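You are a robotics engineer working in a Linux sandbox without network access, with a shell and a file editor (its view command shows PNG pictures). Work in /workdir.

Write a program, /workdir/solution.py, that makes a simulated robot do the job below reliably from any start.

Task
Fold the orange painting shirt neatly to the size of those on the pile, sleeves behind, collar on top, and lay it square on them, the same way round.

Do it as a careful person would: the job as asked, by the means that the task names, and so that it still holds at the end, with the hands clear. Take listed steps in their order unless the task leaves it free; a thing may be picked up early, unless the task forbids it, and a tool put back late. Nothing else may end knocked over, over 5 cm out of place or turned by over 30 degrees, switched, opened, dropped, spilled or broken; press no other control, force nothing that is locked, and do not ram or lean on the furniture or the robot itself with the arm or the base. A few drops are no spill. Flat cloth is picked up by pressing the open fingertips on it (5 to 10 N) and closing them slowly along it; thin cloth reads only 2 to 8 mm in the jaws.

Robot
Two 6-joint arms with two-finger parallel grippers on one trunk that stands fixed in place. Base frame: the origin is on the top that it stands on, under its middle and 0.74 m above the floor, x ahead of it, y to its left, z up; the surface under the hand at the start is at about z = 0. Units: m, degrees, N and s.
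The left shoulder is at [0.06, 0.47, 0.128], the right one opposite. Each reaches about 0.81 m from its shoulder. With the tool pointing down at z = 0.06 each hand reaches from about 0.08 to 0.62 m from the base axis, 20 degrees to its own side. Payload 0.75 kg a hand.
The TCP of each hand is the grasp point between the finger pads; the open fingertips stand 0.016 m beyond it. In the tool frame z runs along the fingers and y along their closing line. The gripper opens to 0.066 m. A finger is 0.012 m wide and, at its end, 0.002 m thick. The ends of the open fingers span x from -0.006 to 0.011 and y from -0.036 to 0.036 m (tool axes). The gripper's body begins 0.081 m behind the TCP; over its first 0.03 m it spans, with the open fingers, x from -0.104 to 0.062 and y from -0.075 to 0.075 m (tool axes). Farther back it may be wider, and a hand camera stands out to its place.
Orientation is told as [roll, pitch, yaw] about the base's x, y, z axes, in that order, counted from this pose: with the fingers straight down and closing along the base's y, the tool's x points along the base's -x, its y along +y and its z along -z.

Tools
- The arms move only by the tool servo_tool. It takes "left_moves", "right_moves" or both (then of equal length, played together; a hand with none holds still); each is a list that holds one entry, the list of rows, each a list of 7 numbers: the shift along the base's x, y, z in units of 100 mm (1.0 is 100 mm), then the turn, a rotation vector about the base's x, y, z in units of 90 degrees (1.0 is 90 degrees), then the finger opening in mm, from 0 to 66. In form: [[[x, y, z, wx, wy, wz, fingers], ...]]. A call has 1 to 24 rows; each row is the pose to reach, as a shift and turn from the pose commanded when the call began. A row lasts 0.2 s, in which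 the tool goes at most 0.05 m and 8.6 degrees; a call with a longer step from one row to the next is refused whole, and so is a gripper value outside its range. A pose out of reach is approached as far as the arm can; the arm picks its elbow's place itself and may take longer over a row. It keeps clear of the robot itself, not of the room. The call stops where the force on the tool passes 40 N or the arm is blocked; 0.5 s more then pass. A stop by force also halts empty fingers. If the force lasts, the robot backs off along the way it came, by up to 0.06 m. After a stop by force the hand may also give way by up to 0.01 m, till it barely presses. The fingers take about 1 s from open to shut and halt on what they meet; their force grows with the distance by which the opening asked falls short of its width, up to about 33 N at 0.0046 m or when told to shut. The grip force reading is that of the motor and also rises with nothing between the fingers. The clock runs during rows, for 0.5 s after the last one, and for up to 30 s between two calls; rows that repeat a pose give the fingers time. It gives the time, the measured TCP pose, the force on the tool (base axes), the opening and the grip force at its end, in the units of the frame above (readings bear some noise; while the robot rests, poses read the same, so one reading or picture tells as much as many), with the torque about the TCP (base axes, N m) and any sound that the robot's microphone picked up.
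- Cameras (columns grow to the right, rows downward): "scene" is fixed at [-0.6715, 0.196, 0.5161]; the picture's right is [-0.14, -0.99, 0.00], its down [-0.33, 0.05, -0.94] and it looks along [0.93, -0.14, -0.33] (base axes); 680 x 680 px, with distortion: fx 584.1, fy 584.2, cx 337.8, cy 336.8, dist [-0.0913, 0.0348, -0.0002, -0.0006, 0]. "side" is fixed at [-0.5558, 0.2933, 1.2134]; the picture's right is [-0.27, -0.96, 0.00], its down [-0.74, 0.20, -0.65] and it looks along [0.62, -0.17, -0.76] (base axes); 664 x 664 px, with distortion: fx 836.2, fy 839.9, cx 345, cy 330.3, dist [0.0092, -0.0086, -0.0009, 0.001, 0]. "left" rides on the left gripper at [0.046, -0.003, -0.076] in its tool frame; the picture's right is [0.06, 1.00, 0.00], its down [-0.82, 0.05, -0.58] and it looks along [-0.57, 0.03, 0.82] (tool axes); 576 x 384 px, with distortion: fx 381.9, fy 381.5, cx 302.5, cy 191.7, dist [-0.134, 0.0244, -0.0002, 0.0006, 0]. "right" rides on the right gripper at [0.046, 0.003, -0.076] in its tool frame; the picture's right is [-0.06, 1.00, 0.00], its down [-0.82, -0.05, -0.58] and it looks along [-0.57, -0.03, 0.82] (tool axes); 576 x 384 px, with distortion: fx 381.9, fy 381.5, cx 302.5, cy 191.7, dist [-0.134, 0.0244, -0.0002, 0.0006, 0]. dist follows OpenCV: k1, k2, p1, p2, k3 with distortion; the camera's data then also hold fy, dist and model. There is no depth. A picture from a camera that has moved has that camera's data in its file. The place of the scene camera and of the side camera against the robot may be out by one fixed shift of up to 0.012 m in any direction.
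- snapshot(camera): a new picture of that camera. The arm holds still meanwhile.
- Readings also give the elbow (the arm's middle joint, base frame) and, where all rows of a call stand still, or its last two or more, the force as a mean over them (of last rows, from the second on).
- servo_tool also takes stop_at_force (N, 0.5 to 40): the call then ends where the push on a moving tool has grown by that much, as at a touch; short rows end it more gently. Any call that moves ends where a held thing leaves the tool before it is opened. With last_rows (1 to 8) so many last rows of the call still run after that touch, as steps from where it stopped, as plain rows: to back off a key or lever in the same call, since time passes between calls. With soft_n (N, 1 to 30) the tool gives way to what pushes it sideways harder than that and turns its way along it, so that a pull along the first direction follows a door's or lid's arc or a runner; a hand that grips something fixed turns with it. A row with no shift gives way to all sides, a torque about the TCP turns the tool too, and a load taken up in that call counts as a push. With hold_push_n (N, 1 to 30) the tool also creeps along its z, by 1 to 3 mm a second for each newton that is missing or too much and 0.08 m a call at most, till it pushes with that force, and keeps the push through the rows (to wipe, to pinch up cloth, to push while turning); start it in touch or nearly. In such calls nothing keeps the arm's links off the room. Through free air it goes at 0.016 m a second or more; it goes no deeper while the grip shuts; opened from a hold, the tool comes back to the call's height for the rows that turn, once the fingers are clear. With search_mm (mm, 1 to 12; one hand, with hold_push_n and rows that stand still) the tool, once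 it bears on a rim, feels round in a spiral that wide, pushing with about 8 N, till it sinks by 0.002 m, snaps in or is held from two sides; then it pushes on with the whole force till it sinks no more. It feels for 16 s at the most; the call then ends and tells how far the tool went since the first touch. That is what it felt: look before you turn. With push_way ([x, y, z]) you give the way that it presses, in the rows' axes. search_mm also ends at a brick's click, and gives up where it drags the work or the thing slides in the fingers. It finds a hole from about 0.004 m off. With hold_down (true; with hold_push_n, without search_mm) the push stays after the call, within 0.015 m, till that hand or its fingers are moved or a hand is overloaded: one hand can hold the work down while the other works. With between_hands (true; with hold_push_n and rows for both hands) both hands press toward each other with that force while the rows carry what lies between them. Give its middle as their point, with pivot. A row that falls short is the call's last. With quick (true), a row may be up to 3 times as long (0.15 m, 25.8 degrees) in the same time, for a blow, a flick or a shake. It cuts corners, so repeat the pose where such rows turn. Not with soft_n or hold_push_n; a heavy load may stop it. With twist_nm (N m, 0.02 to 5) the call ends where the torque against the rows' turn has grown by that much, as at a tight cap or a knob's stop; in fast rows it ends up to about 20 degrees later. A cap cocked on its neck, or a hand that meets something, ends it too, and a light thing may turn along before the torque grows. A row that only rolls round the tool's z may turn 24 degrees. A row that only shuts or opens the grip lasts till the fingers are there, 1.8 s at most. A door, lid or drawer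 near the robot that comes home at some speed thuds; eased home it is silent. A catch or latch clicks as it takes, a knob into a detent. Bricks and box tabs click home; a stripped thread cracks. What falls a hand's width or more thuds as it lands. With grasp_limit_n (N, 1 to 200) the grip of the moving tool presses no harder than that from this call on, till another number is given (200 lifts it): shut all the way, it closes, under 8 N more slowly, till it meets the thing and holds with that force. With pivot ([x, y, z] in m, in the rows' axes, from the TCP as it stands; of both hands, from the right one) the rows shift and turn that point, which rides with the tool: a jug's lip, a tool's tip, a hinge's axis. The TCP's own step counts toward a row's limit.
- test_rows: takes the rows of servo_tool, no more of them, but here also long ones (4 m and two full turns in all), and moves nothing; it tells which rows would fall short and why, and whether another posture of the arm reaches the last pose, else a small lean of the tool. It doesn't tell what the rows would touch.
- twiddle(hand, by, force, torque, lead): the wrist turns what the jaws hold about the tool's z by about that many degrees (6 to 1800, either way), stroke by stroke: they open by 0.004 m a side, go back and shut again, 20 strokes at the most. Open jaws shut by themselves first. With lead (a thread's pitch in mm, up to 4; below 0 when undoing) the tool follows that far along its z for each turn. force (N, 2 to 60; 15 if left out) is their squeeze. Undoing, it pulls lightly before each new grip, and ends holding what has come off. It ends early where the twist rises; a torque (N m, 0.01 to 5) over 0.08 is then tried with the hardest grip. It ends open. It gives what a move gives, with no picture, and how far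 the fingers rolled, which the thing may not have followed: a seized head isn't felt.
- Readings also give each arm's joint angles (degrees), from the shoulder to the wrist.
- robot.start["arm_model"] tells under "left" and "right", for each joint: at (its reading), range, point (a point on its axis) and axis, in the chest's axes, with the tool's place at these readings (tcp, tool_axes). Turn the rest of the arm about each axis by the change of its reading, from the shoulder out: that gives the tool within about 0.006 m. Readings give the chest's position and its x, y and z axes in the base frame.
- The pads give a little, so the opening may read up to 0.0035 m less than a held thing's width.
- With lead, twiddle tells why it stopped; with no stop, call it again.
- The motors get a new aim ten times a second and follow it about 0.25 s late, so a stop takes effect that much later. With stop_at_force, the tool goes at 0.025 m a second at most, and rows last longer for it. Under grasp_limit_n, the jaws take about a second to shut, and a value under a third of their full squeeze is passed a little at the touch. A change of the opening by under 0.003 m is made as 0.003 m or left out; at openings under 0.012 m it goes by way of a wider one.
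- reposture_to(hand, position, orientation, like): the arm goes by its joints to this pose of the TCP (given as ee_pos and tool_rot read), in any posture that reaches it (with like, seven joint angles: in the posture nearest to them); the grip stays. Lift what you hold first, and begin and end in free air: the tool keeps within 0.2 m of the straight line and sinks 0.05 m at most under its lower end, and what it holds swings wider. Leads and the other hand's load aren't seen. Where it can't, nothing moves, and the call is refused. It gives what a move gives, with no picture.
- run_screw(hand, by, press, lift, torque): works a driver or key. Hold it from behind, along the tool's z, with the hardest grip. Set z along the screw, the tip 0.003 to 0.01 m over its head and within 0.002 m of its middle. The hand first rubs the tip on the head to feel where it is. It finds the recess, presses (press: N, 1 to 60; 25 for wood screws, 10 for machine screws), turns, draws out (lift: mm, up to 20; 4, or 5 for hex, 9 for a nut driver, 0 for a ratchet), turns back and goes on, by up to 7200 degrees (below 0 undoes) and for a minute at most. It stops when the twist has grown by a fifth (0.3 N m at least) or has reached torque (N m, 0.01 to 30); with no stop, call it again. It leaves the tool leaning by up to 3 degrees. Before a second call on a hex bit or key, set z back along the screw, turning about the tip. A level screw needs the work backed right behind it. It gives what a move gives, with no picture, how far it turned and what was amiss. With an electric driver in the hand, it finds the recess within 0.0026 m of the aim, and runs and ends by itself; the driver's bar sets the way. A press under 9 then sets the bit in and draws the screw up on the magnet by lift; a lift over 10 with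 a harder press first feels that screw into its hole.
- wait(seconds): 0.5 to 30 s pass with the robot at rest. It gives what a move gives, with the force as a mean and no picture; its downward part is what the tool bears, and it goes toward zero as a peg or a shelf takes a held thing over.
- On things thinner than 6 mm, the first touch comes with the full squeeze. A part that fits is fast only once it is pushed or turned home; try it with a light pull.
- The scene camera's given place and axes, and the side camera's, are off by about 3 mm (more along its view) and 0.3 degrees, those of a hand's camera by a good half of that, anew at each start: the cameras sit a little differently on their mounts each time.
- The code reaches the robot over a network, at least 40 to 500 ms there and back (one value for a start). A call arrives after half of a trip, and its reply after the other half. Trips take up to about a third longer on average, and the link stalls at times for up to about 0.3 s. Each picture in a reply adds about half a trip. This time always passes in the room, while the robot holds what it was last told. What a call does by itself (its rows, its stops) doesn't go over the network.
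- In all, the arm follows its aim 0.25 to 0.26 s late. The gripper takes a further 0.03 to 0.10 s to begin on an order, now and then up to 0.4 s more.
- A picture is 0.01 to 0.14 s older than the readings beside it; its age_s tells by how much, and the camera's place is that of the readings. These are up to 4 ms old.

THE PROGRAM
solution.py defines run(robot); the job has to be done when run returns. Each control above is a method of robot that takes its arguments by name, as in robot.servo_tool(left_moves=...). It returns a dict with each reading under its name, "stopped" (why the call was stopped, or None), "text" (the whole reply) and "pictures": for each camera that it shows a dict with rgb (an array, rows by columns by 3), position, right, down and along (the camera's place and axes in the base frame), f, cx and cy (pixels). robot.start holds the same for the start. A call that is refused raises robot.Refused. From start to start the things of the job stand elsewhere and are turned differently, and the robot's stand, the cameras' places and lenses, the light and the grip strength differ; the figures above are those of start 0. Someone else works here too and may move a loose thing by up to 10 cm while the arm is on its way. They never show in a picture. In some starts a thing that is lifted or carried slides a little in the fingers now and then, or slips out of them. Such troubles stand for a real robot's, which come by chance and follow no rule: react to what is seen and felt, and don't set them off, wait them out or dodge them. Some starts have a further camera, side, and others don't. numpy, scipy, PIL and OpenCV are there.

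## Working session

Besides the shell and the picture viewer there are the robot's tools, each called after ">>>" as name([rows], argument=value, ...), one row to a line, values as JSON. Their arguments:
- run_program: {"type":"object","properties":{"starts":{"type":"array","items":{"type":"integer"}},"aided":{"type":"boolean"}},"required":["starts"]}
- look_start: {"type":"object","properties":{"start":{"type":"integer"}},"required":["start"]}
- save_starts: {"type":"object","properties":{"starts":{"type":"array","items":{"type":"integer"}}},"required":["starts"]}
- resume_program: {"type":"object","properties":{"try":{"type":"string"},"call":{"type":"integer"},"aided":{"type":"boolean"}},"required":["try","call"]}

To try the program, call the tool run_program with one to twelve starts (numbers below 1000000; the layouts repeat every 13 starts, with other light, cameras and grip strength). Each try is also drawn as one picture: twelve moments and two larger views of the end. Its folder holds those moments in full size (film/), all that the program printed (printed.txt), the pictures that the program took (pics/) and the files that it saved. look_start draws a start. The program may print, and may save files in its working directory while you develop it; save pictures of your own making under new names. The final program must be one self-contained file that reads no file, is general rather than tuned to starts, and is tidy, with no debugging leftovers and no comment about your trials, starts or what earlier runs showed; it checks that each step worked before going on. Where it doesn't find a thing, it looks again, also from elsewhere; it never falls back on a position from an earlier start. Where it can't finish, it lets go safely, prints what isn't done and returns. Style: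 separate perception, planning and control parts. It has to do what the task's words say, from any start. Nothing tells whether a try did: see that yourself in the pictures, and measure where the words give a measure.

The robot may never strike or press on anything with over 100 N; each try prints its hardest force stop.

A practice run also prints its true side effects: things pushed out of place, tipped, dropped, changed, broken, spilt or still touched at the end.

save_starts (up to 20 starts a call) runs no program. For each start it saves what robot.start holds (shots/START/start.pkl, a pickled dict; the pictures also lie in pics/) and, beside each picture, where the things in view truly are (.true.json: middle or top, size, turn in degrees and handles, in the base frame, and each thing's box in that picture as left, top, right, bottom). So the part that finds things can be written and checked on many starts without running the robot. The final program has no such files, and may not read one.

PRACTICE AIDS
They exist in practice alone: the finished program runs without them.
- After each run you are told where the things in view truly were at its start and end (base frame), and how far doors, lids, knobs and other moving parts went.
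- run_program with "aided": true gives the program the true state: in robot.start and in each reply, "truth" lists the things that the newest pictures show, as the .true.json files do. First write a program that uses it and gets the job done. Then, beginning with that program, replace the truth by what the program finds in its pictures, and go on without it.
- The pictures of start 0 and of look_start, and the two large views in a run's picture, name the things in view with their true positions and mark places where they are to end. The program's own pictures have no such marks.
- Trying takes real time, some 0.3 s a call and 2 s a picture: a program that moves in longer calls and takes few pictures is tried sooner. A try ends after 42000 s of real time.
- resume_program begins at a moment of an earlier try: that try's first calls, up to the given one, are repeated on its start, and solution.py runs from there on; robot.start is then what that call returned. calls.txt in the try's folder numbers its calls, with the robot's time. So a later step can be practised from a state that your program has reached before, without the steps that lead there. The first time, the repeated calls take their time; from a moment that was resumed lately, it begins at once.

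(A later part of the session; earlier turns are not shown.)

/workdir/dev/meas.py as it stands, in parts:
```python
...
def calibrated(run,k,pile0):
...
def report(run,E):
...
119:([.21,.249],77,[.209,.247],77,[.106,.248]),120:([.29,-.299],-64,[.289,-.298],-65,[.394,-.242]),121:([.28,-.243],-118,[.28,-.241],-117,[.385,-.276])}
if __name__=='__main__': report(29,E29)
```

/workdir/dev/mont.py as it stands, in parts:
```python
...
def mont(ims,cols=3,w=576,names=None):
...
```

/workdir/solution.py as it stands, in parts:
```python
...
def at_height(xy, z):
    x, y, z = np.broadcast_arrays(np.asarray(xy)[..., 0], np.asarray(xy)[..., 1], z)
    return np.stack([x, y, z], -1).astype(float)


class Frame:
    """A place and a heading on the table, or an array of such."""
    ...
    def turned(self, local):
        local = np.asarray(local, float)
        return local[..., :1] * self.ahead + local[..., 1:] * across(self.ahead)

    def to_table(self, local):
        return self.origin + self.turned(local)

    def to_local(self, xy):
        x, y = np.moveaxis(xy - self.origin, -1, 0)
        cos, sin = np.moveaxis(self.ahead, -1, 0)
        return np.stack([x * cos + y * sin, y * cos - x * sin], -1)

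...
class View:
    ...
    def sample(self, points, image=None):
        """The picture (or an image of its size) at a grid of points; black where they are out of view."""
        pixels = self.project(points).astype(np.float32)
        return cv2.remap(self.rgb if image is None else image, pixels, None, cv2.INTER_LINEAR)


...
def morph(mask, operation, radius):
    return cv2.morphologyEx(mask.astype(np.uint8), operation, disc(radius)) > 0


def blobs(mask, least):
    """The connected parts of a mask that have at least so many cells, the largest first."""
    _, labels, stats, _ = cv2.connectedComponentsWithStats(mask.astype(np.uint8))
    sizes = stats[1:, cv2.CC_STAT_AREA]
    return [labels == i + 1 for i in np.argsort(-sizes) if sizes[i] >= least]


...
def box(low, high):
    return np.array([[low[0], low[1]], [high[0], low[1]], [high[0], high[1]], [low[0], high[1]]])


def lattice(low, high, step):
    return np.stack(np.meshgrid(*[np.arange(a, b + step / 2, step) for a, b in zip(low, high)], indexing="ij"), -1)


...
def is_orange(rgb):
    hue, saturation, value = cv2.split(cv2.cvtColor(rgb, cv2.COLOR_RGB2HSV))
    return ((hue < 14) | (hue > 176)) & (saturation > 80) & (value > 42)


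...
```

>>> run_program(starts=[122,123,124,125,126,127,128,129,130,131,132,133], aided=false)

```text
start 122: the program ran to its end; ended at 1527 s after 565 calls; force stops 0; side effects: none; picture: runs/031_start122/film.png
truly, at the start (base frame, m): orange painting shirt middle [0.203, -0.112, 0.028], its own corners (two of the hem, then the upper outer ends) [[0.266, -0.129, 0.002], [0.237, -0.042, 0.002], [0.206, -0.015, 0.001], [0.248, -0.194, 0.001]], the middle of its top edge [0.103, -0.092, 0.002], 20% lying open; folded orange shirt middle [0.15, 0.251, 0.031], turned 124.0 degrees; folded orange shirt middle [0.146, 0.245, 0.01], turned 122.0 degrees
truly, at the end (base frame, m): orange painting shirt middle [0.159, 0.264, 0.053], its own corners (two of the hem, then the upper outer ends) [[0.108, 0.204, 0.043], [0.078, 0.273, 0.051], [0.086, 0.296, 0.052], [0.122, 0.267, 0.047]], the middle of its top edge [0.069, 0.192, 0.043], 29% lying open; folded orange shirt middle [0.152, 0.244, 0.031], turned 123.0 degrees; folded orange shirt middle [0.147, 0.239, 0.01], turned 120.0 degrees
Starting over after 27 moves, as its chest and collar do not show on the pile.
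The shirt lies on the pile.

start 123: the program ran to its end; ended at 1869 s after 746 calls; force stops 0; side effects: none; picture: runs/031_start123/film.png
truly, at the start (base frame, m): orange painting shirt middle [0.215, -0.261, 0.028], its own corners (two of the hem, then the upper outer ends) [[0.28, -0.268, 0.002], [0.238, -0.187, 0.002], [0.204, -0.165, 0.001], [0.272, -0.335, 0.001]], the middle of its top edge [0.113, -0.256, 0.002], 20% lying open; folded orange shirt middle [0.219, 0.263, 0.031], turned 93.0 degrees; orange paint pot middle [0.349, 0.74, 0.024], turned -90.0 degrees; folded orange shirt middle [0.208, 0.257, 0.01], turned 90.0 degrees; black paint pot middle [0.275, 0.74, 0.024], turned -90.0 degrees; blue paint pot middle [0.201, 0.74, 0.024], turned -90.0 degrees; purple paint pot middle [0.386, 0.81, 0.024], turned -90.0 degrees; teal paint pot middle [0.312, 0.81, 0.024], turned -90.0 degrees
truly, at the end (base frame, m): orange painting shirt middle [0.227, 0.269, 0.053], its own corners (two of the hem, then the upper outer ends) [[0.147, 0.242, 0.049], [0.139, 0.339, 0.048], [0.199, 0.243, 0.056], [0.246, 0.294, 0.048]], the middle of its top edge [0.11, 0.262, 0.043], 29% lying open; folded orange shirt middle [0.217, 0.256, 0.031], turned 94.0 degrees; folded orange shirt middle [0.205, 0.25, 0.01], turned 92.0 degrees
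Starting over after 17 moves, as the shirt is not folded like the others.
Starting over after 33 moves, as the shirt does not lie square on the pile.
The shirt lies on the pile.

start 124: the program ran to its end; ended at 829 s after 386 calls; force stops 0; side effects: none; picture: runs/031_start124/film.png
truly, at the start (base frame, m): orange painting shirt middle [0.145, 0.095, 0.028], its own corners (two of the hem, then the upper outer ends) [[0.087, 0.125, 0.002], [0.098, 0.034, 0.002], [0.122, 0.001, 0.001], [0.118, 0.184, 0.001]], the middle of its top edge [0.239, 0.055, 0.002], 21% lying open; folded orange shirt middle [0.192, -0.236, 0.031], turned -80.0 degrees; folded orange shirt middle [0.203, -0.224, 0.01], turned -83.0 degrees
truly, at the end (base frame, m): orange painting shirt middle [0.179, -0.239, 0.052], its own corners (two of the hem, then the upper outer ends) [[0.255, -0.171, 0.049], [0.263, -0.264, 0.05], [0.208, -0.203, 0.047], [0.209, -0.273, 0.056]], the middle of its top edge [0.294, -0.215, 0.044], 30% lying open; folded orange shirt middle [0.192, -0.234, 0.031], turned -80.0 degrees; folded orange shirt middle [0.203, -0.222, 0.01], turned -82.0 degrees
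Starting over after 12 moves, as the shirt does not lie square on the pile.
The shirt lies on the pile.

start 125: the program ran to its end; ended at 1511 s after 693 calls; force stops 0; side effects: none; picture: runs/031_start125/film.png
truly, at the start (base frame, m): orange painting shirt middle [0.234, 0.05, 0.028], its own corners (two of the hem, then the upper outer ends) [[0.173, 0.074, 0.002], [0.193, -0.016, 0.002], [0.22, -0.046, 0.001], [0.198, 0.136, 0.001]], the middle of its top edge [0.331, 0.02, 0.002], 21% lying open; folded orange shirt middle [0.283, -0.279, 0.031], turned -80.0 degrees; folded orange shirt middle [0.294, -0.267, 0.01], turned -82.0 degrees
truly, at the end (base frame, m): orange painting shirt middle [0.274, -0.272, 0.053], its own corners (two of the hem, then the upper outer ends) [[0.315, -0.256, 0.051], [0.345, -0.284, 0.05], [0.35, -0.269, 0.044], [0.304, -0.303, 0.055]], the middle of its top edge [0.393, -0.249, 0.043], 31% lying open; folded orange shirt middle [0.283, -0.277, 0.031], turned -79.0 degrees; folded orange shirt middle [0.294, -0.265, 0.01], turned -82.0 degrees
Starting over after 11 moves, as a move was cut short (stopped in row 19 (left hand): the held thing left the tool; the commanded pose is now the measured one).
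Starting over after 19 moves, as a move was cut short (stopped in row 5 (left hand): the held thing left the tool; the commanded pose is now the measured one).
Starting over after 37 moves, as the shirt does not lie square on the pile.
The shirt lies on the pile.

start 126: the program ran to its end; ended at 445 s after 191 calls; force stops 0; side effects: none; picture: runs/031_start126/film.png
truly, at the start (base frame, m): orange painting shirt middle [0.199, 0.123, 0.028], its own corners (two of the hem, then the upper outer ends) [[0.135, 0.138, 0.002], [0.168, 0.052, 0.002], [0.199, 0.026, 0.001], [0.151, 0.203, 0.001]], the middle of its top edge [0.3, 0.106, 0.002], 21% lying open; folded orange shirt middle [0.279, -0.297, 0.031], turned -108.0 degrees; folded orange shirt middle [0.288, -0.296, 0.01], turned -110.0 degrees; green paint pot middle [0.273, -0.84, 0.024], turned 90.0 degrees
truly, at the end (base frame, m): orange painting shirt middle [0.269, -0.293, 0.052], its own corners (two of the hem, then the upper outer ends) [[0.367, -0.267, 0.049], [0.316, -0.348, 0.05], [0.311, -0.273, 0.046], [0.281, -0.344, 0.055]], the middle of its top edge [0.38, -0.329, 0.043], 30% lying open; folded orange shirt middle [0.279, -0.297, 0.031], turned -108.0 degrees; folded orange shirt middle [0.288, -0.296, 0.01], turned -110.0 degrees
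The shirt lies on the pile.

start 127: the program ran to its end; ended at 1968 s after 932 calls; force stops 0; side effects: none; picture: runs/031_start127/film.png
truly, at the start (base frame, m): orange painting shirt middle [0.189, 0.184, 0.028], its own corners (two of the hem, then the upper outer ends) [[0.124, 0.181, 0.002], [0.179, 0.107, 0.002], [0.216, 0.091, 0.001], [0.121, 0.248, 0.001]], the middle of its top edge [0.291, 0.196, 0.002], 20% lying open; folded orange shirt middle [0.213, -0.253, 0.031], turned -62.0 degrees; folded orange shirt middle [0.22, -0.248, 0.01], turned -65.0 degrees
truly, at the end (base frame, m): orange painting shirt middle [0.209, -0.264, 0.052], its own corners (two of the hem, then the upper outer ends) [[0.272, -0.191, 0.046], [0.309, -0.281, 0.051], [0.228, -0.289, 0.046], [0.25, -0.281, 0.055]], the middle of its top edge [0.31, -0.202, 0.043], 30% lying open; folded orange shirt middle [0.21, -0.261, 0.031], turned -67.0 degrees; folded orange shirt middle [0.218, -0.242, 0.01], turned -66.0 degrees
Starting over after 20 moves, as the fingers got no hold on the folded shirt.
Starting over after 41 moves, as the shirt does not lie square on the pile.
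Starting over after 53 moves, as its chest and collar do not show on the pile.
The shirt lies on the pile.

start 128: the program ran to its end; ended at 1394 s after 621 calls; force stops 0; side effects: none; picture: runs/031_start128/film.png
truly, at the start (base frame, m): orange painting shirt middle [0.194, -0.232, 0.028], its own corners (two of the hem, then the upper outer ends) [[0.259, -0.242, 0.002], [0.22, -0.159, 0.002], [0.186, -0.136, 0.001], [0.248, -0.308, 0.001]], the middle of its top edge [0.093, -0.224, 0.002], 20% lying open; orange paint pot middle [0.349, 0.74, 0.024], turned -90.0 degrees; black paint pot middle [0.275, 0.74, 0.024], turned -90.0 degrees; blue paint pot middle [0.201, 0.74, 0.024], turned -90.0 degrees; folded orange shirt middle [0.154, 0.21, 0.031], turned 77.0 degrees; folded orange shirt middle [0.145, 0.211, 0.01], turned 74.0 degrees; yellow paint pot middle [0.238, 0.81, 0.024], turned -90.0 degrees; green paint pot middle [0.127, 0.74, 0.024], turned -90.0 degrees; red paint pot middle [0.164, 0.81, 0.024], turned -90.0 degrees
truly, at the end (base frame, m): orange painting shirt middle [0.17, 0.195, 0.053], its own corners (two of the hem, then the upper outer ends) [[0.102, 0.203, 0.051], [0.109, 0.262, 0.052], [0.147, 0.197, 0.047], [0.195, 0.147, 0.05]], the middle of its top edge [0.058, 0.243, 0.043], 30% lying open; folded orange shirt middle [0.153, 0.207, 0.031], turned 77.0 degrees; folded orange shirt middle [0.143, 0.209, 0.01], turned 75.0 degrees
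Starting over after 13 moves, as the shirt does not lie square on the pile.
Starting over after 28 moves, as its chest and collar do not show on the pile.
The shirt lies on the pile.

start 129: the program ran to its end; ended at 3094 s after 1323 calls; force stops 0; side effects: none; picture: runs/031_start129/film.png
truly, at the start (base frame, m): orange painting shirt middle [0.223, -0.184, 0.028], its own corners (two of the hem, then the upper outer ends) [[0.285, -0.204, 0.002], [0.26, -0.115, 0.002], [0.23, -0.087, 0.001], [0.264, -0.267, 0.001]], the middle of its top edge [0.124, -0.159, 0.002], 20% lying open; orange paint pot middle [0.299, 0.79, 0.024], turned -90.0 degrees; black paint pot middle [0.225, 0.79, 0.024], turned -90.0 degrees; folded orange shirt middle [0.099, 0.221, 0.031], turned 119.0 degrees; folded orange shirt middle [0.093, 0.216, 0.01], turned 116.0 degrees; blue paint pot middle [0.151, 0.79, 0.024], turned -90.0 degrees; teal paint pot middle [0.262, 0.86, 0.024], turned -90.0 degrees
truly, at the end (base frame, m): orange painting shirt middle [0.204, -0.085, 0.012], its own corners (two of the hem, then the upper outer ends) [[0.212, 0.063, 0.002], [0.387, -0.107, 0.006], [0.112, -0.324, 0.006], [0.184, 0.088, 0.001]], the middle of its top edge [0.229, -0.158, 0.002], 47% lying open; folded orange shirt middle [0.099, 0.221, 0.031], turned 119.0 degrees; folded orange shirt middle [0.093, 0.216, 0.01], turned 116.0 degrees
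Starting over after 15 moves, as the sides are not folded to the pile's width.
Starting over after 23 moves, as the shirt is not folded like the others.
Starting over after 36 moves, as the sides are not folded to the pile's width.
Starting over after 54 moves, as the shirt does not lie square on the pile.
Starting over after 67 moves, as the shirt does not lie square on the pile.
Starting over after 92 moves, as the shirt is not folded like the others.
Not done: the shirt is not folded and on the pile, as the shirt would not lie flat.

start 130: the program ran to its end; ended at 423 s after 203 calls; force stops 0; side effects: none; picture: runs/031_start130/film.png
truly, at the start (base frame, m): orange painting shirt middle [0.197, 0.194, 0.028], its own corners (two of the hem, then the upper outer ends) [[0.133, 0.184, 0.002], [0.195, 0.116, 0.002], [0.234, 0.104, 0.001], [0.123, 0.25, 0.001]], the middle of its top edge [0.297, 0.217, 0.002], 20% lying open; green paint pot middle [0.273, -0.74, 0.024], turned 90.0 degrees; blue paint pot middle [0.199, -0.74, 0.024], turned 90.0 degrees; folded orange shirt middle [0.241, -0.158, 0.031], turned -83.0 degrees; pink paint pot middle [0.31, -0.81, 0.024], turned 90.0 degrees; folded orange shirt middle [0.253, -0.148, 0.01], turned -86.0 degrees; red paint pot middle [0.236, -0.81, 0.024], turned 90.0 degrees; black paint pot middle [0.125, -0.74, 0.024], turned 90.0 degrees
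truly, at the end (base frame, m): orange painting shirt middle [0.229, -0.165, 0.052], its own corners (two of the hem, then the upper outer ends) [[0.31, -0.078, 0.053], [0.304, -0.194, 0.051], [0.275, -0.224, 0.051], [0.236, -0.192, 0.059]], the middle of its top edge [0.345, -0.143, 0.043], 31% lying open; folded orange shirt middle [0.241, -0.158, 0.031], turned -83.0 degrees; folded orange shirt middle [0.253, -0.148, 0.01], turned -86.0 degrees
The shirt lies on the pile.

start 131: the program ran to its end; ended at 714 s after 337 calls; force stops 0; side effects: none; picture: runs/031_start131/film.png
truly, at the start (base frame, m): orange painting shirt middle [0.127, 0.1, 0.028], its own corners (two of the hem, then the upper outer ends) [[0.069, 0.13, 0.002], [0.08, 0.039, 0.002], [0.105, 0.006, 0.001], [0.1, 0.189, 0.001]], the middle of its top edge [0.221, 0.06, 0.002], 21% lying open; folded orange shirt middle [0.136, -0.265, 0.031], turned -100.0 degrees; folded orange shirt middle [0.145, -0.267, 0.01], turned -103.0 degrees; green paint pot middle [0.223, -0.79, 0.024], turned 90.0 degrees; blue paint pot middle [0.149, -0.79, 0.024], turned 90.0 degrees
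truly, at the end (base frame, m): orange painting shirt middle [0.122, -0.258, 0.052], its own corners (two of the hem, then the upper outer ends) [[0.217, -0.226, 0.049], [0.178, -0.295, 0.046], [0.167, -0.245, 0.047], [0.136, -0.3, 0.06]], the middle of its top edge [0.236, -0.276, 0.043], 30% lying open; folded orange shirt middle [0.136, -0.264, 0.031], turned -100.0 degrees; folded orange shirt middle [0.146, -0.267, 0.01], turned -103.0 degrees
Starting over after 10 moves, as the shirt is not folded like the others.
The shirt lies on the pile.

start 132: the program ran to its end; ended at 1537 s after 609 calls; force stops 0; side effects: none; picture: runs/031_start132/film.png
truly, at the start (base frame, m): orange painting shirt middle [0.191, -0.222, 0.028], its own corners (two of the hem, then the upper outer ends) [[0.256, -0.231, 0.002], [0.216, -0.148, 0.002], [0.182, -0.126, 0.001], [0.246, -0.297, 0.001]], the middle of its top edge [0.089, -0.215, 0.002], 21% lying open; orange paint pot middle [0.349, 0.74, 0.024], turned -90.0 degrees; folded orange shirt middle [0.21, 0.249, 0.031], turned 77.0 degrees; black paint pot middle [0.275, 0.74, 0.024], turned -90.0 degrees; folded orange shirt middle [0.2, 0.25, 0.01], turned 74.0 degrees; blue paint pot middle [0.201, 0.74, 0.024], turned -90.0 degrees; purple paint pot middle [0.386, 0.81, 0.024], turned -90.0 degrees; teal paint pot middle [0.312, 0.81, 0.024], turned -90.0 degrees; yellow paint pot middle [0.238, 0.81, 0.024], turned -90.0 degrees; green paint pot middle [0.127, 0.74, 0.024], turned -90.0 degrees; red paint pot middle [0.164, 0.81, 0.024], turned -90.0 degrees
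truly, at the end (base frame, m): orange painting shirt middle [0.226, 0.237, 0.053], its own corners (two of the hem, then the upper outer ends) [[0.144, 0.207, 0.044], [0.171, 0.304, 0.049], [0.159, 0.217, 0.054], [0.246, 0.246, 0.046]], the middle of its top edge [0.107, 0.268, 0.043], 31% lying open; folded orange shirt middle [0.208, 0.245, 0.031], turned 78.0 degrees; folded orange shirt middle [0.199, 0.246, 0.01], turned 75.0 degrees
Starting over after 9 moves, as the cloth slipped out of the fingers.
Starting over after 24 moves, as the shirt does not lie square on the pile.
The shirt lies on the pile.

start 133: the program ran to its end; ended at 709 s after 340 calls; force stops 0; side effects: none; picture: runs/031_start133/film.png
truly, at the start (base frame, m): orange painting shirt middle [0.189, 0.07, 0.028], its own corners (two of the hem, then the upper outer ends) [[0.124, 0.071, 0.002], [0.173, -0.006, 0.002], [0.21, -0.025, 0.001], [0.126, 0.138, 0.001]], the middle of its top edge [0.291, 0.074, 0.002], 20% lying open; folded orange shirt middle [0.29, -0.299, 0.031], turned -64.0 degrees; folded orange shirt middle [0.297, -0.294, 0.01], turned -66.0 degrees; green paint pot middle [0.273, -0.84, 0.024], turned 90.0 degrees
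truly, at the end (base frame, m): orange painting shirt middle [0.291, -0.306, 0.053], its own corners (two of the hem, then the upper outer ends) [[0.349, -0.244, 0.05], [0.385, -0.294, 0.048], [0.298, -0.277, 0.046], [0.305, -0.334, 0.051]], the middle of its top edge [0.392, -0.259, 0.043], 29% lying open; folded orange shirt middle [0.289, -0.297, 0.031], turned -65.0 degrees; folded orange shirt middle [0.296, -0.29, 0.01], turned -68.0 degrees
Starting over after 12 moves, as the shirt is not folded like the others.
The shirt lies on the pile.
```

```bash
cd /workdir; cmp solution.py dev/final_030.py && echo same; ls runs | tail -13; for k in 122 129; do ls runs/031_start$k/pics/*.png | wc -l; done
```

```text
same
029_start121
031_start122
031_start123
031_start124
031_start125
031_start126
031_start127
031_start128
031_start129
031_start130
031_start131
031_start132
031_start133
134
298
```

>>> save_starts(starts=[122,123,124,125,126,127,128,129,130,131,132,133])

```text
shots/122: start.pkl, pics/000_scene.true.json, pics/000_right.true.json, pics/000_left.true.json, pics/000_side.true.json
shots/123: start.pkl, pics/000_scene.true.json, pics/000_right.true.json, pics/000_left.true.json, pics/000_side.true.json
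shots/124: start.pkl, pics/000_scene.true.json, pics/000_right.true.json, pics/000_left.true.json, pics/000_side.true.json
shots/125: start.pkl, pics/000_scene.true.json, pics/000_right.true.json, pics/000_left.true.json, pics/000_side.true.json
shots/126: start.pkl, pics/000_scene.true.json, pics/000_right.true.json, pics/000_left.true.json, pics/000_side.true.json
shots/127: start.pkl, pics/000_scene.true.json, pics/000_right.true.json, pics/000_left.true.json, pics/000_side.true.json
shots/128: start.pkl, pics/000_scene.true.json, pics/000_right.true.json, pics/000_left.true.json, pics/000_side.true.json
shots/129: start.pkl, pics/000_scene.true.json, pics/000_right.true.json, pics/000_left.true.json, pics/000_side.true.json
shots/130: start.pkl, pics/000_scene.true.json, pics/000_right.true.json, pics/000_left.true.json, pics/000_side.true.json
shots/131: start.pkl, pics/000_scene.true.json, pics/000_right.true.json, pics/000_left.true.json, pics/000_side.true.json
shots/132: start.pkl, pics/000_scene.true.json, pics/000_right.true.json, pics/000_left.true.json, pics/000_side.true.json
shots/133: start.pkl, pics/000_scene.true.json, pics/000_right.true.json, pics/000_left.true.json, pics/000_side.true.json
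```

```bash
cd /workdir/dev; cat > m31.py <<'E'
from meas import *
E31={122:([.15,.251],124,[.152,.244],123,[.069,.192]),123:([.219,.263],93,[.217,.256],94,[.11,.262]),124:([.192,-.236],-80,[.192,-.234],-80,[.294,-.215]),
125:([.283,-.279],-80,[.283,-.277],-79,[.393,-.249]),126:([.279,-.297],-108,[.279,-.297],-108,[.38,-.329]),127:([.213,-.253],-62,[.21,-.261],-67,[.31,-.202]),
128:([.154,.21],77,[.153,.207],77,[.058,.243]),130:([.241,-.158],-83,[.241,-.158],-83,[.345,-.143]),131:([.136,-.265],-100,[.136,-.264],-100,[.236,-.276]),
132:([.21,.249],77,[.208,.245],78,[.107,.268]),133:([.29,-.299],-64,[.289,-.297],-65,[.392,-.259])}
if __name__=='__main__': report(31,E31)
E
timeout 550 ./py m31.py
```

```text
122 5 cal 19 [-1, -2] size [237, 196] beyond rear,right,front,left [5, 13, 3, -6] median edges [4, 9, -9, -7] nape [98, -2] chest turn -1 box turn 0 fill 0.90 ripple 0.77
123 6 cal 19 [-6, 3] size [233, 204] beyond rear,right,front,left [-7, 22, 11, -7] median edges [-8, 18, -3, -8] nape [106, -13] chest turn 0 box turn 1 fill 0.88 ripple 0.68
124 7 cal 18 [1, 0] size [230, 202] beyond rear,right,front,left [-1, 9, 2, 4] median edges [-2, 7, -9, 3] nape [104, 1] chest turn 2 box turn 0 fill 0.92 ripple 0.57
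125 8 cal 17 [6, -1] size [234, 199] beyond rear,right,front,left [-2, -3, 6, 12] median edges [-3, -6, -3, 10] nape [113, 6] chest turn 4 box turn -0 fill 0.92 ripple 0.85
126 9 cal 16 [-6, 0] size [232, 203] beyond rear,right,front,left [-2, 6, 5, 8] median edges [-3, 4, -6, 2] nape [106, 1] chest turn 0 box turn -2 fill 0.91 ripple 0.80
127 10 cal 17 [0, 3] size [232, 212] beyond rear,right,front,left [-10, 10, 13, 13] median edges [-13, 7, 4, 8] nape [115, 15] chest turn 4 box turn 1 fill 0.87 ripple 0.53
128 11 cal 18 [2, 0] size [232, 205] beyond rear,right,front,left [4, 2, -1, 14] median edges [3, -1, -11, 11] nape [101, -14] chest turn -1 box turn 0 fill 0.91 ripple 0.53
130 0 cal 18 [-1, 4] size [231, 207] beyond rear,right,front,left [-4, 16, 6, 2] median edges [-4, 12, -7, 1] nape [105, 2] chest turn 2 box turn 0 fill 0.90 ripple 0.58
131 1 cal 16 [-8, 2] size [227, 199] beyond rear,right,front,left [0, 3, -2, 7] median edges [-2, 0, -12, 6] nape [101, 6] chest turn 4 box turn -1 fill 0.93 ripple 0.62
132 2 cal 19 [0, -2] size [241, 204] beyond rear,right,front,left [8, 2, 4, 12] median edges [7, -2, -8, 10] nape [104, -1] chest turn -1 box turn -1 fill 0.91 ripple 1.07
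133 3 cal 16 [1, 1] size [223, 204] beyond rear,right,front,left [-15, 15, 8, 0] median edges [-16, 13, -2, -3] nape [109, -9] chest turn 1 box turn 0 fill 0.90 ripple 0.47
```

View /workdir/v/a.png

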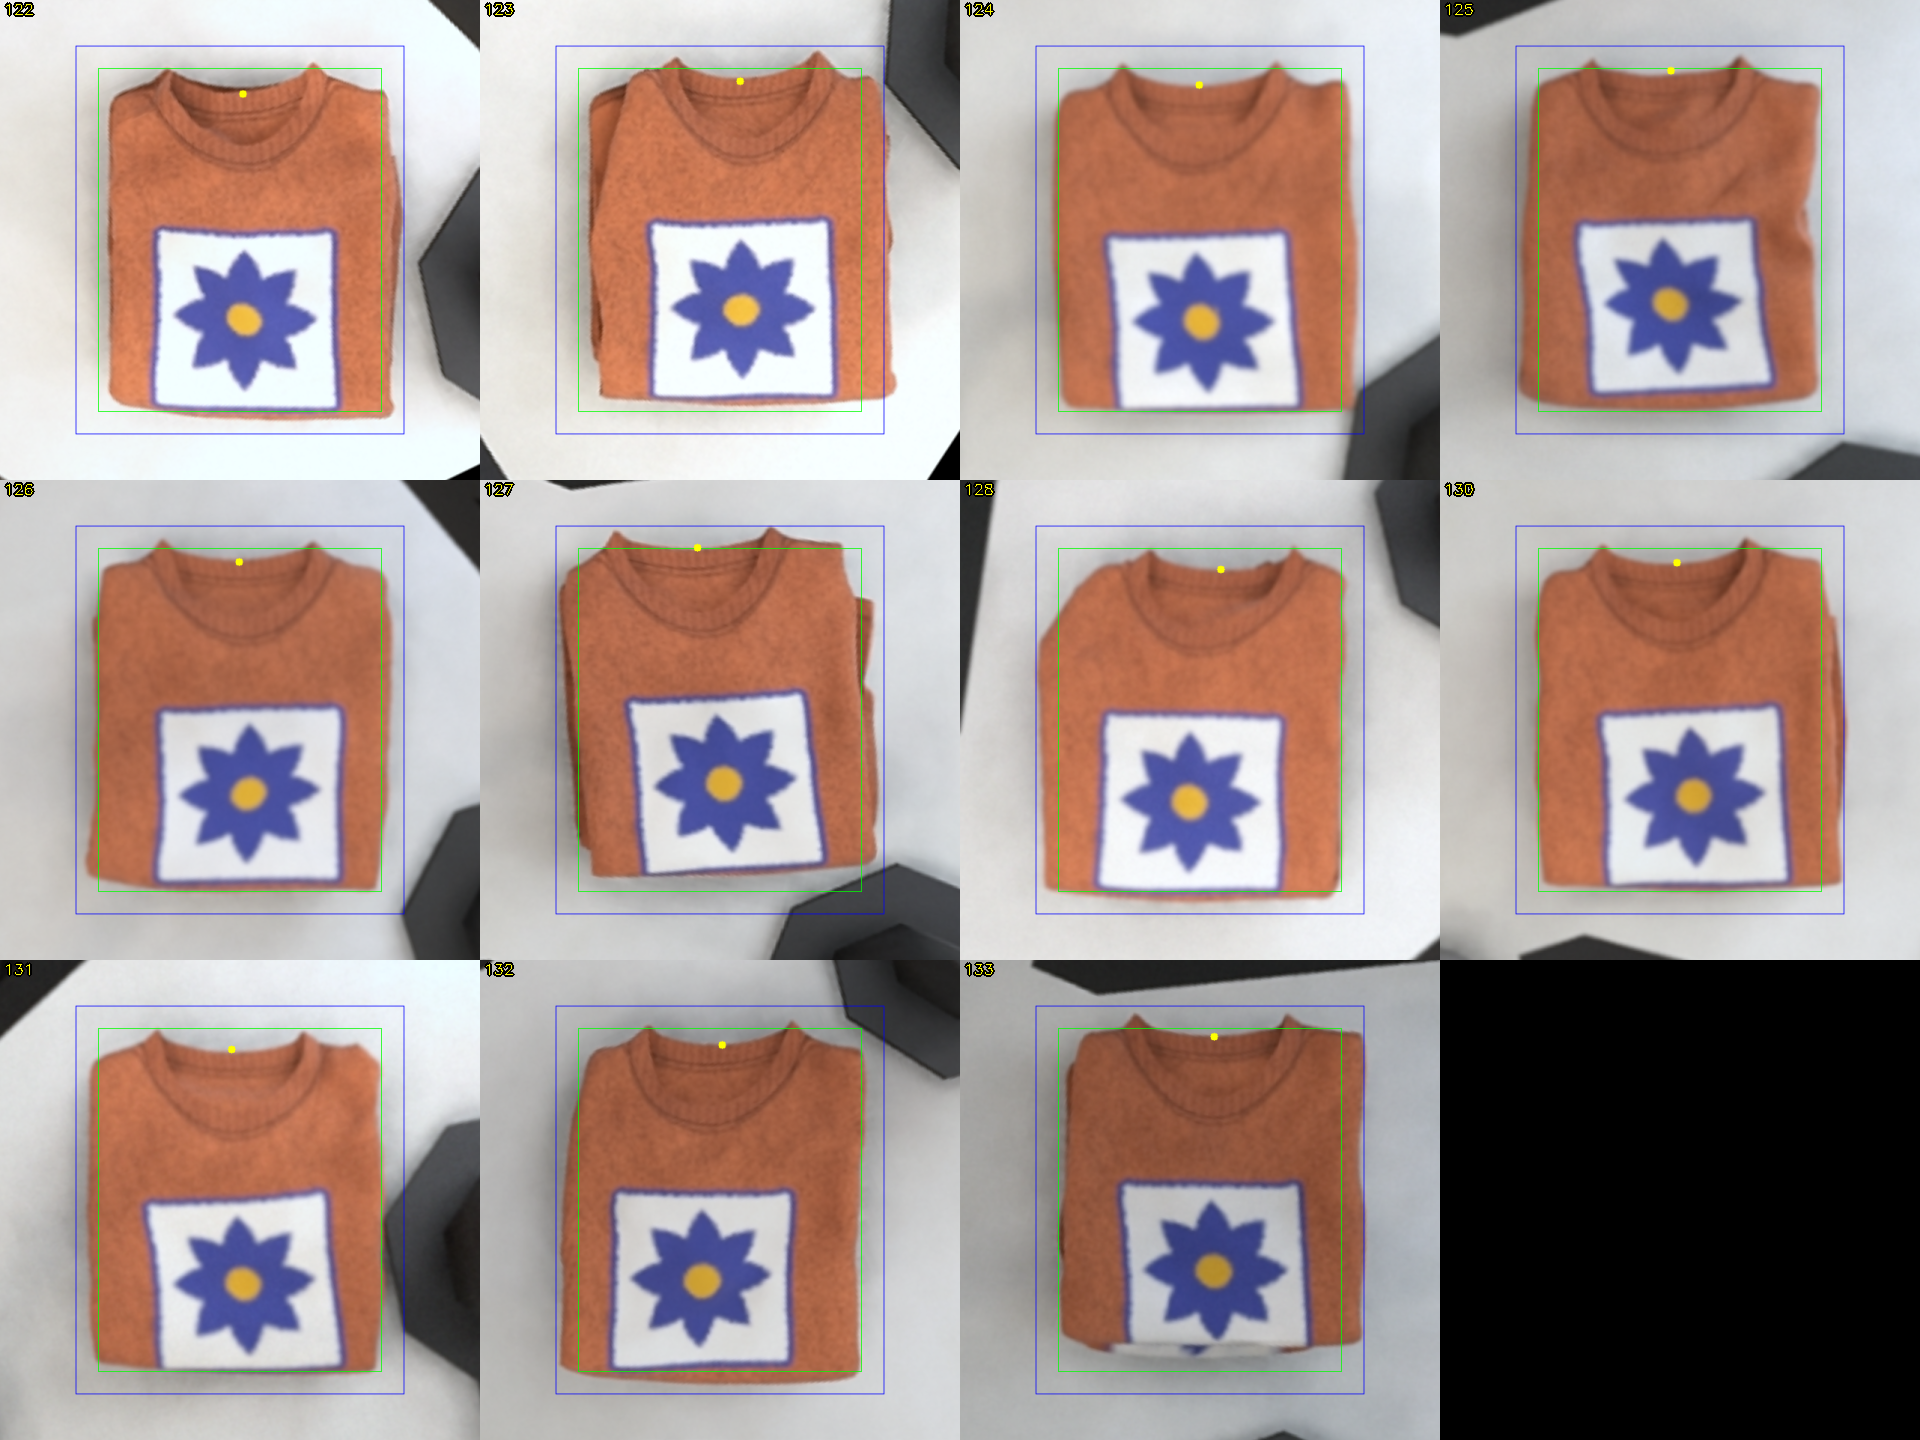

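View /workdir/runs/031_start129/film.png

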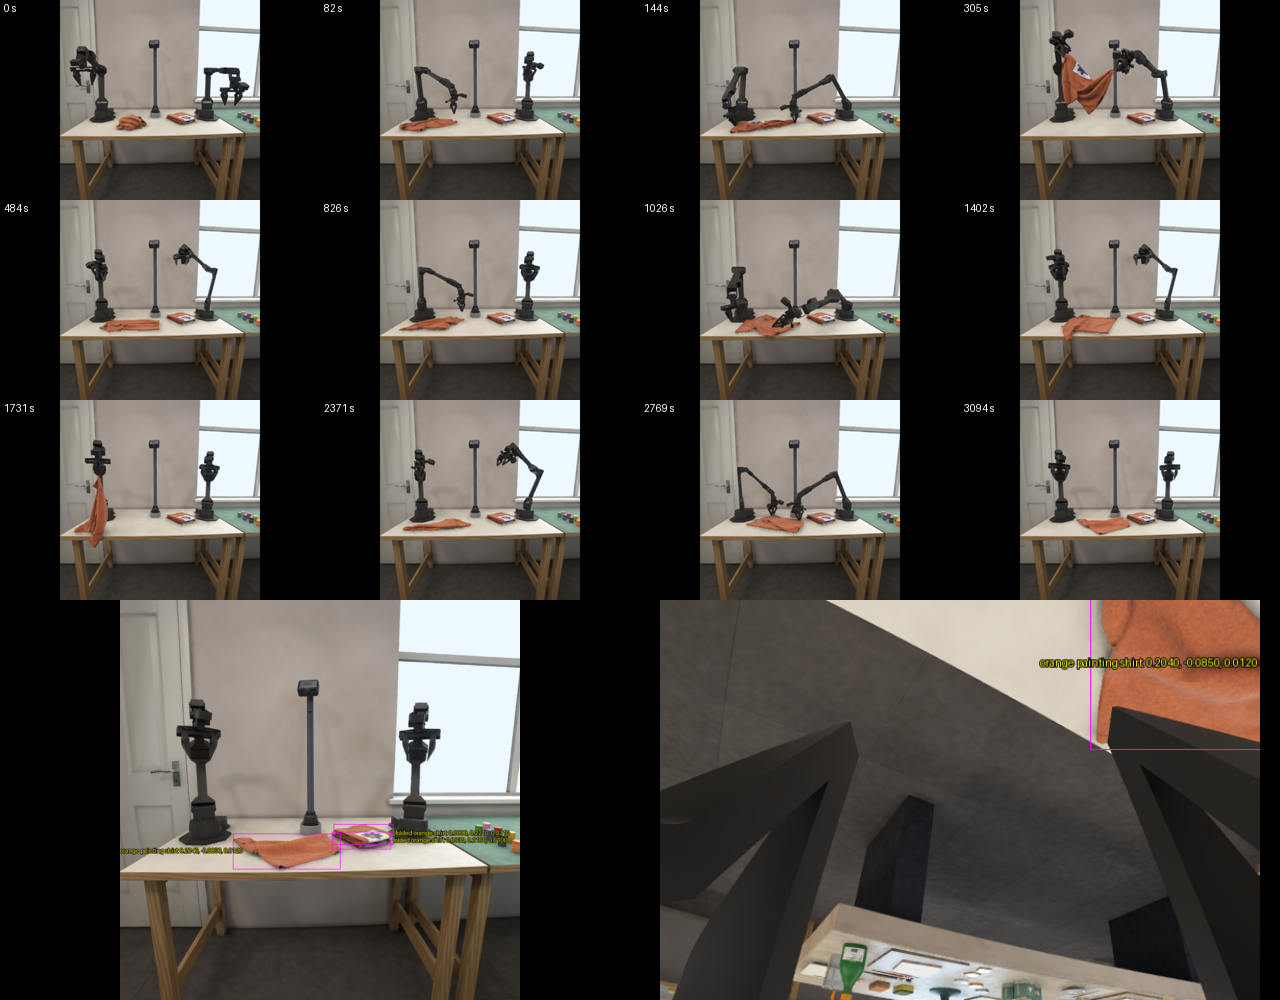

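```bash
cd /workdir/dev; cat > t57.py <<'E'
from meas import *
r=lambda a:np.round(np.array(a)*1e3).astype(int).tolist()
k=129; p0=np.array([.099,.221]); F=Frame(p0,np.radians(119+90))
fs,get,fl,n=calibrated(31,k,p0); no=[int(os.path.basename(f).split('_')[0]) for f in fs]; ims=[];names=[]
shift=F.turned(F.to_local(fl[:2])-FL)
for e in [i for i in range(30,len(fs)) if no[i]-no[i-1]>=20]:
    v=get(fs[e]); loc=lattice([-.16,-.16],[.16,.16],.0005); rgb=v.sample(at_height(F.to_table(loc)+shift,fl[2]+.018))
    P=loc[blobs(morph(is_orange(rgb),cv2.MORPH_OPEN,2),1)[0]]; lo,hi=P.min(0),P.max(0)
    print(no[e],'size',r(hi-lo),'beyond rear,right,front,left',r(np.r_[-lo-H,hi-H]))
    a=rgb[...,::-1].copy(); px=lambda p:np.int32((np.asarray(p)+.16)[...,::-1]/.0005)
    cv2.polylines(a,[px(box(-H,H))],True,(0,255,0),1); cv2.polylines(a,[px(box(-H-.015,H+.015))],True,(255,0,0),1)
    ims.append(np.ascontiguousarray(a[::-1,::-1])); names.append(str(no[e]))
cv2.imwrite('/workdir/v/a.png',mont(ims,3,480,names))
E
./py t57.py; cd ..; cmp solution.py dev/final_030.py && cmp solution.py runs/031_start133/solution.py && echo "validated file"; awk 'length>120' solution.py | wc -l; grep -n -E '^(import|from) ' solution.py; grep -n -i -E 'truth|pickle|[^.f_ ] ?open\(|imwrite|debug|trial|start [0-9]|TODO|print\(' solution.py; head -12 solution.py
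```

```text
805 size [238, 214] beyond rear,right,front,left [0, 13, 8, 12]
987 size [232, 227] beyond rear,right,front,left [-10, 22, 13, 16]
validated file
0
2:import contextlib
3:import copy
4:import itertools
6:import cv2
7:import numpy as np
8:from scipy import ndimage
9:from scipy.optimize import least_squares
10:from scipy.spatial import cKDTree
11:from scipy.spatial.transform import Rotation
593:    def shows_print(self):
1475:        return sight.shows_print() or (at_hem < 0.02 and (0.015 < at_collar < 0.028 or self.stage == "laid again"))
2135:            if is_flat(sight, lie, self.ease()) and not sight.shows_print():
2242:        print(f"Starting over after {job.moves} moves, as {fault}.")
2245:    print(f"Not done: the shirt is not folded and on the pile, as {fault}." if fault else "The shirt lies on the pile.")
"""Spread out a crumpled T-shirt, fold it like those on the pile and lay it on them."""
import contextlib
import copy
import itertools

import cv2
import numpy as np
from scipy import ndimage
from scipy.optimize import least_squares
from scipy.spatial import cKDTree
from scipy.spatial.transform import Rotation
```

View /workdir/v/a.png

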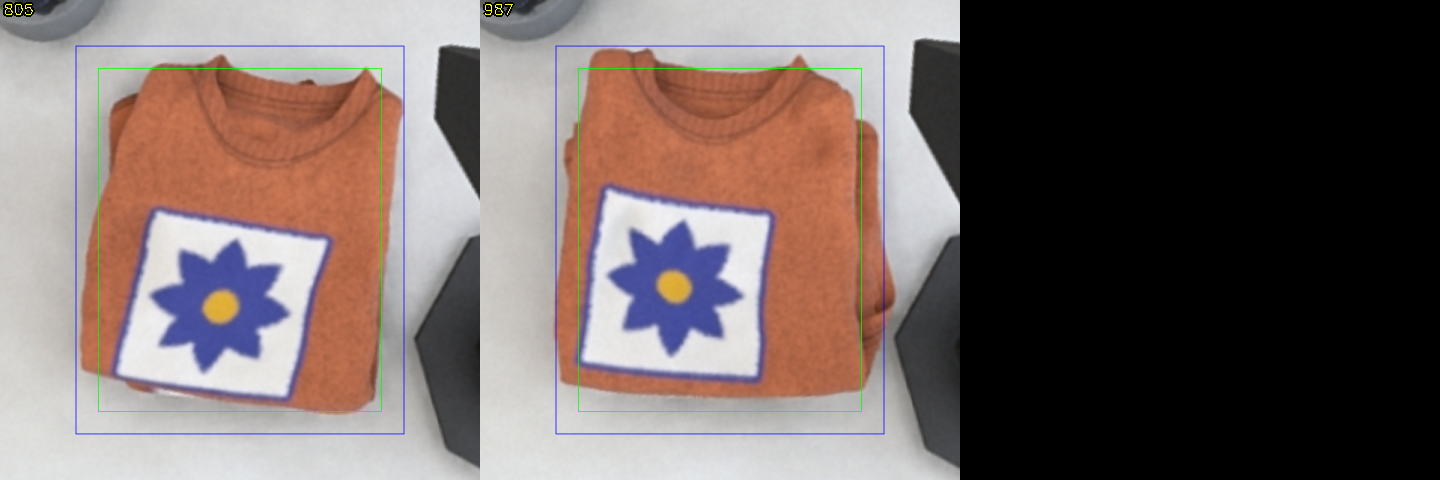

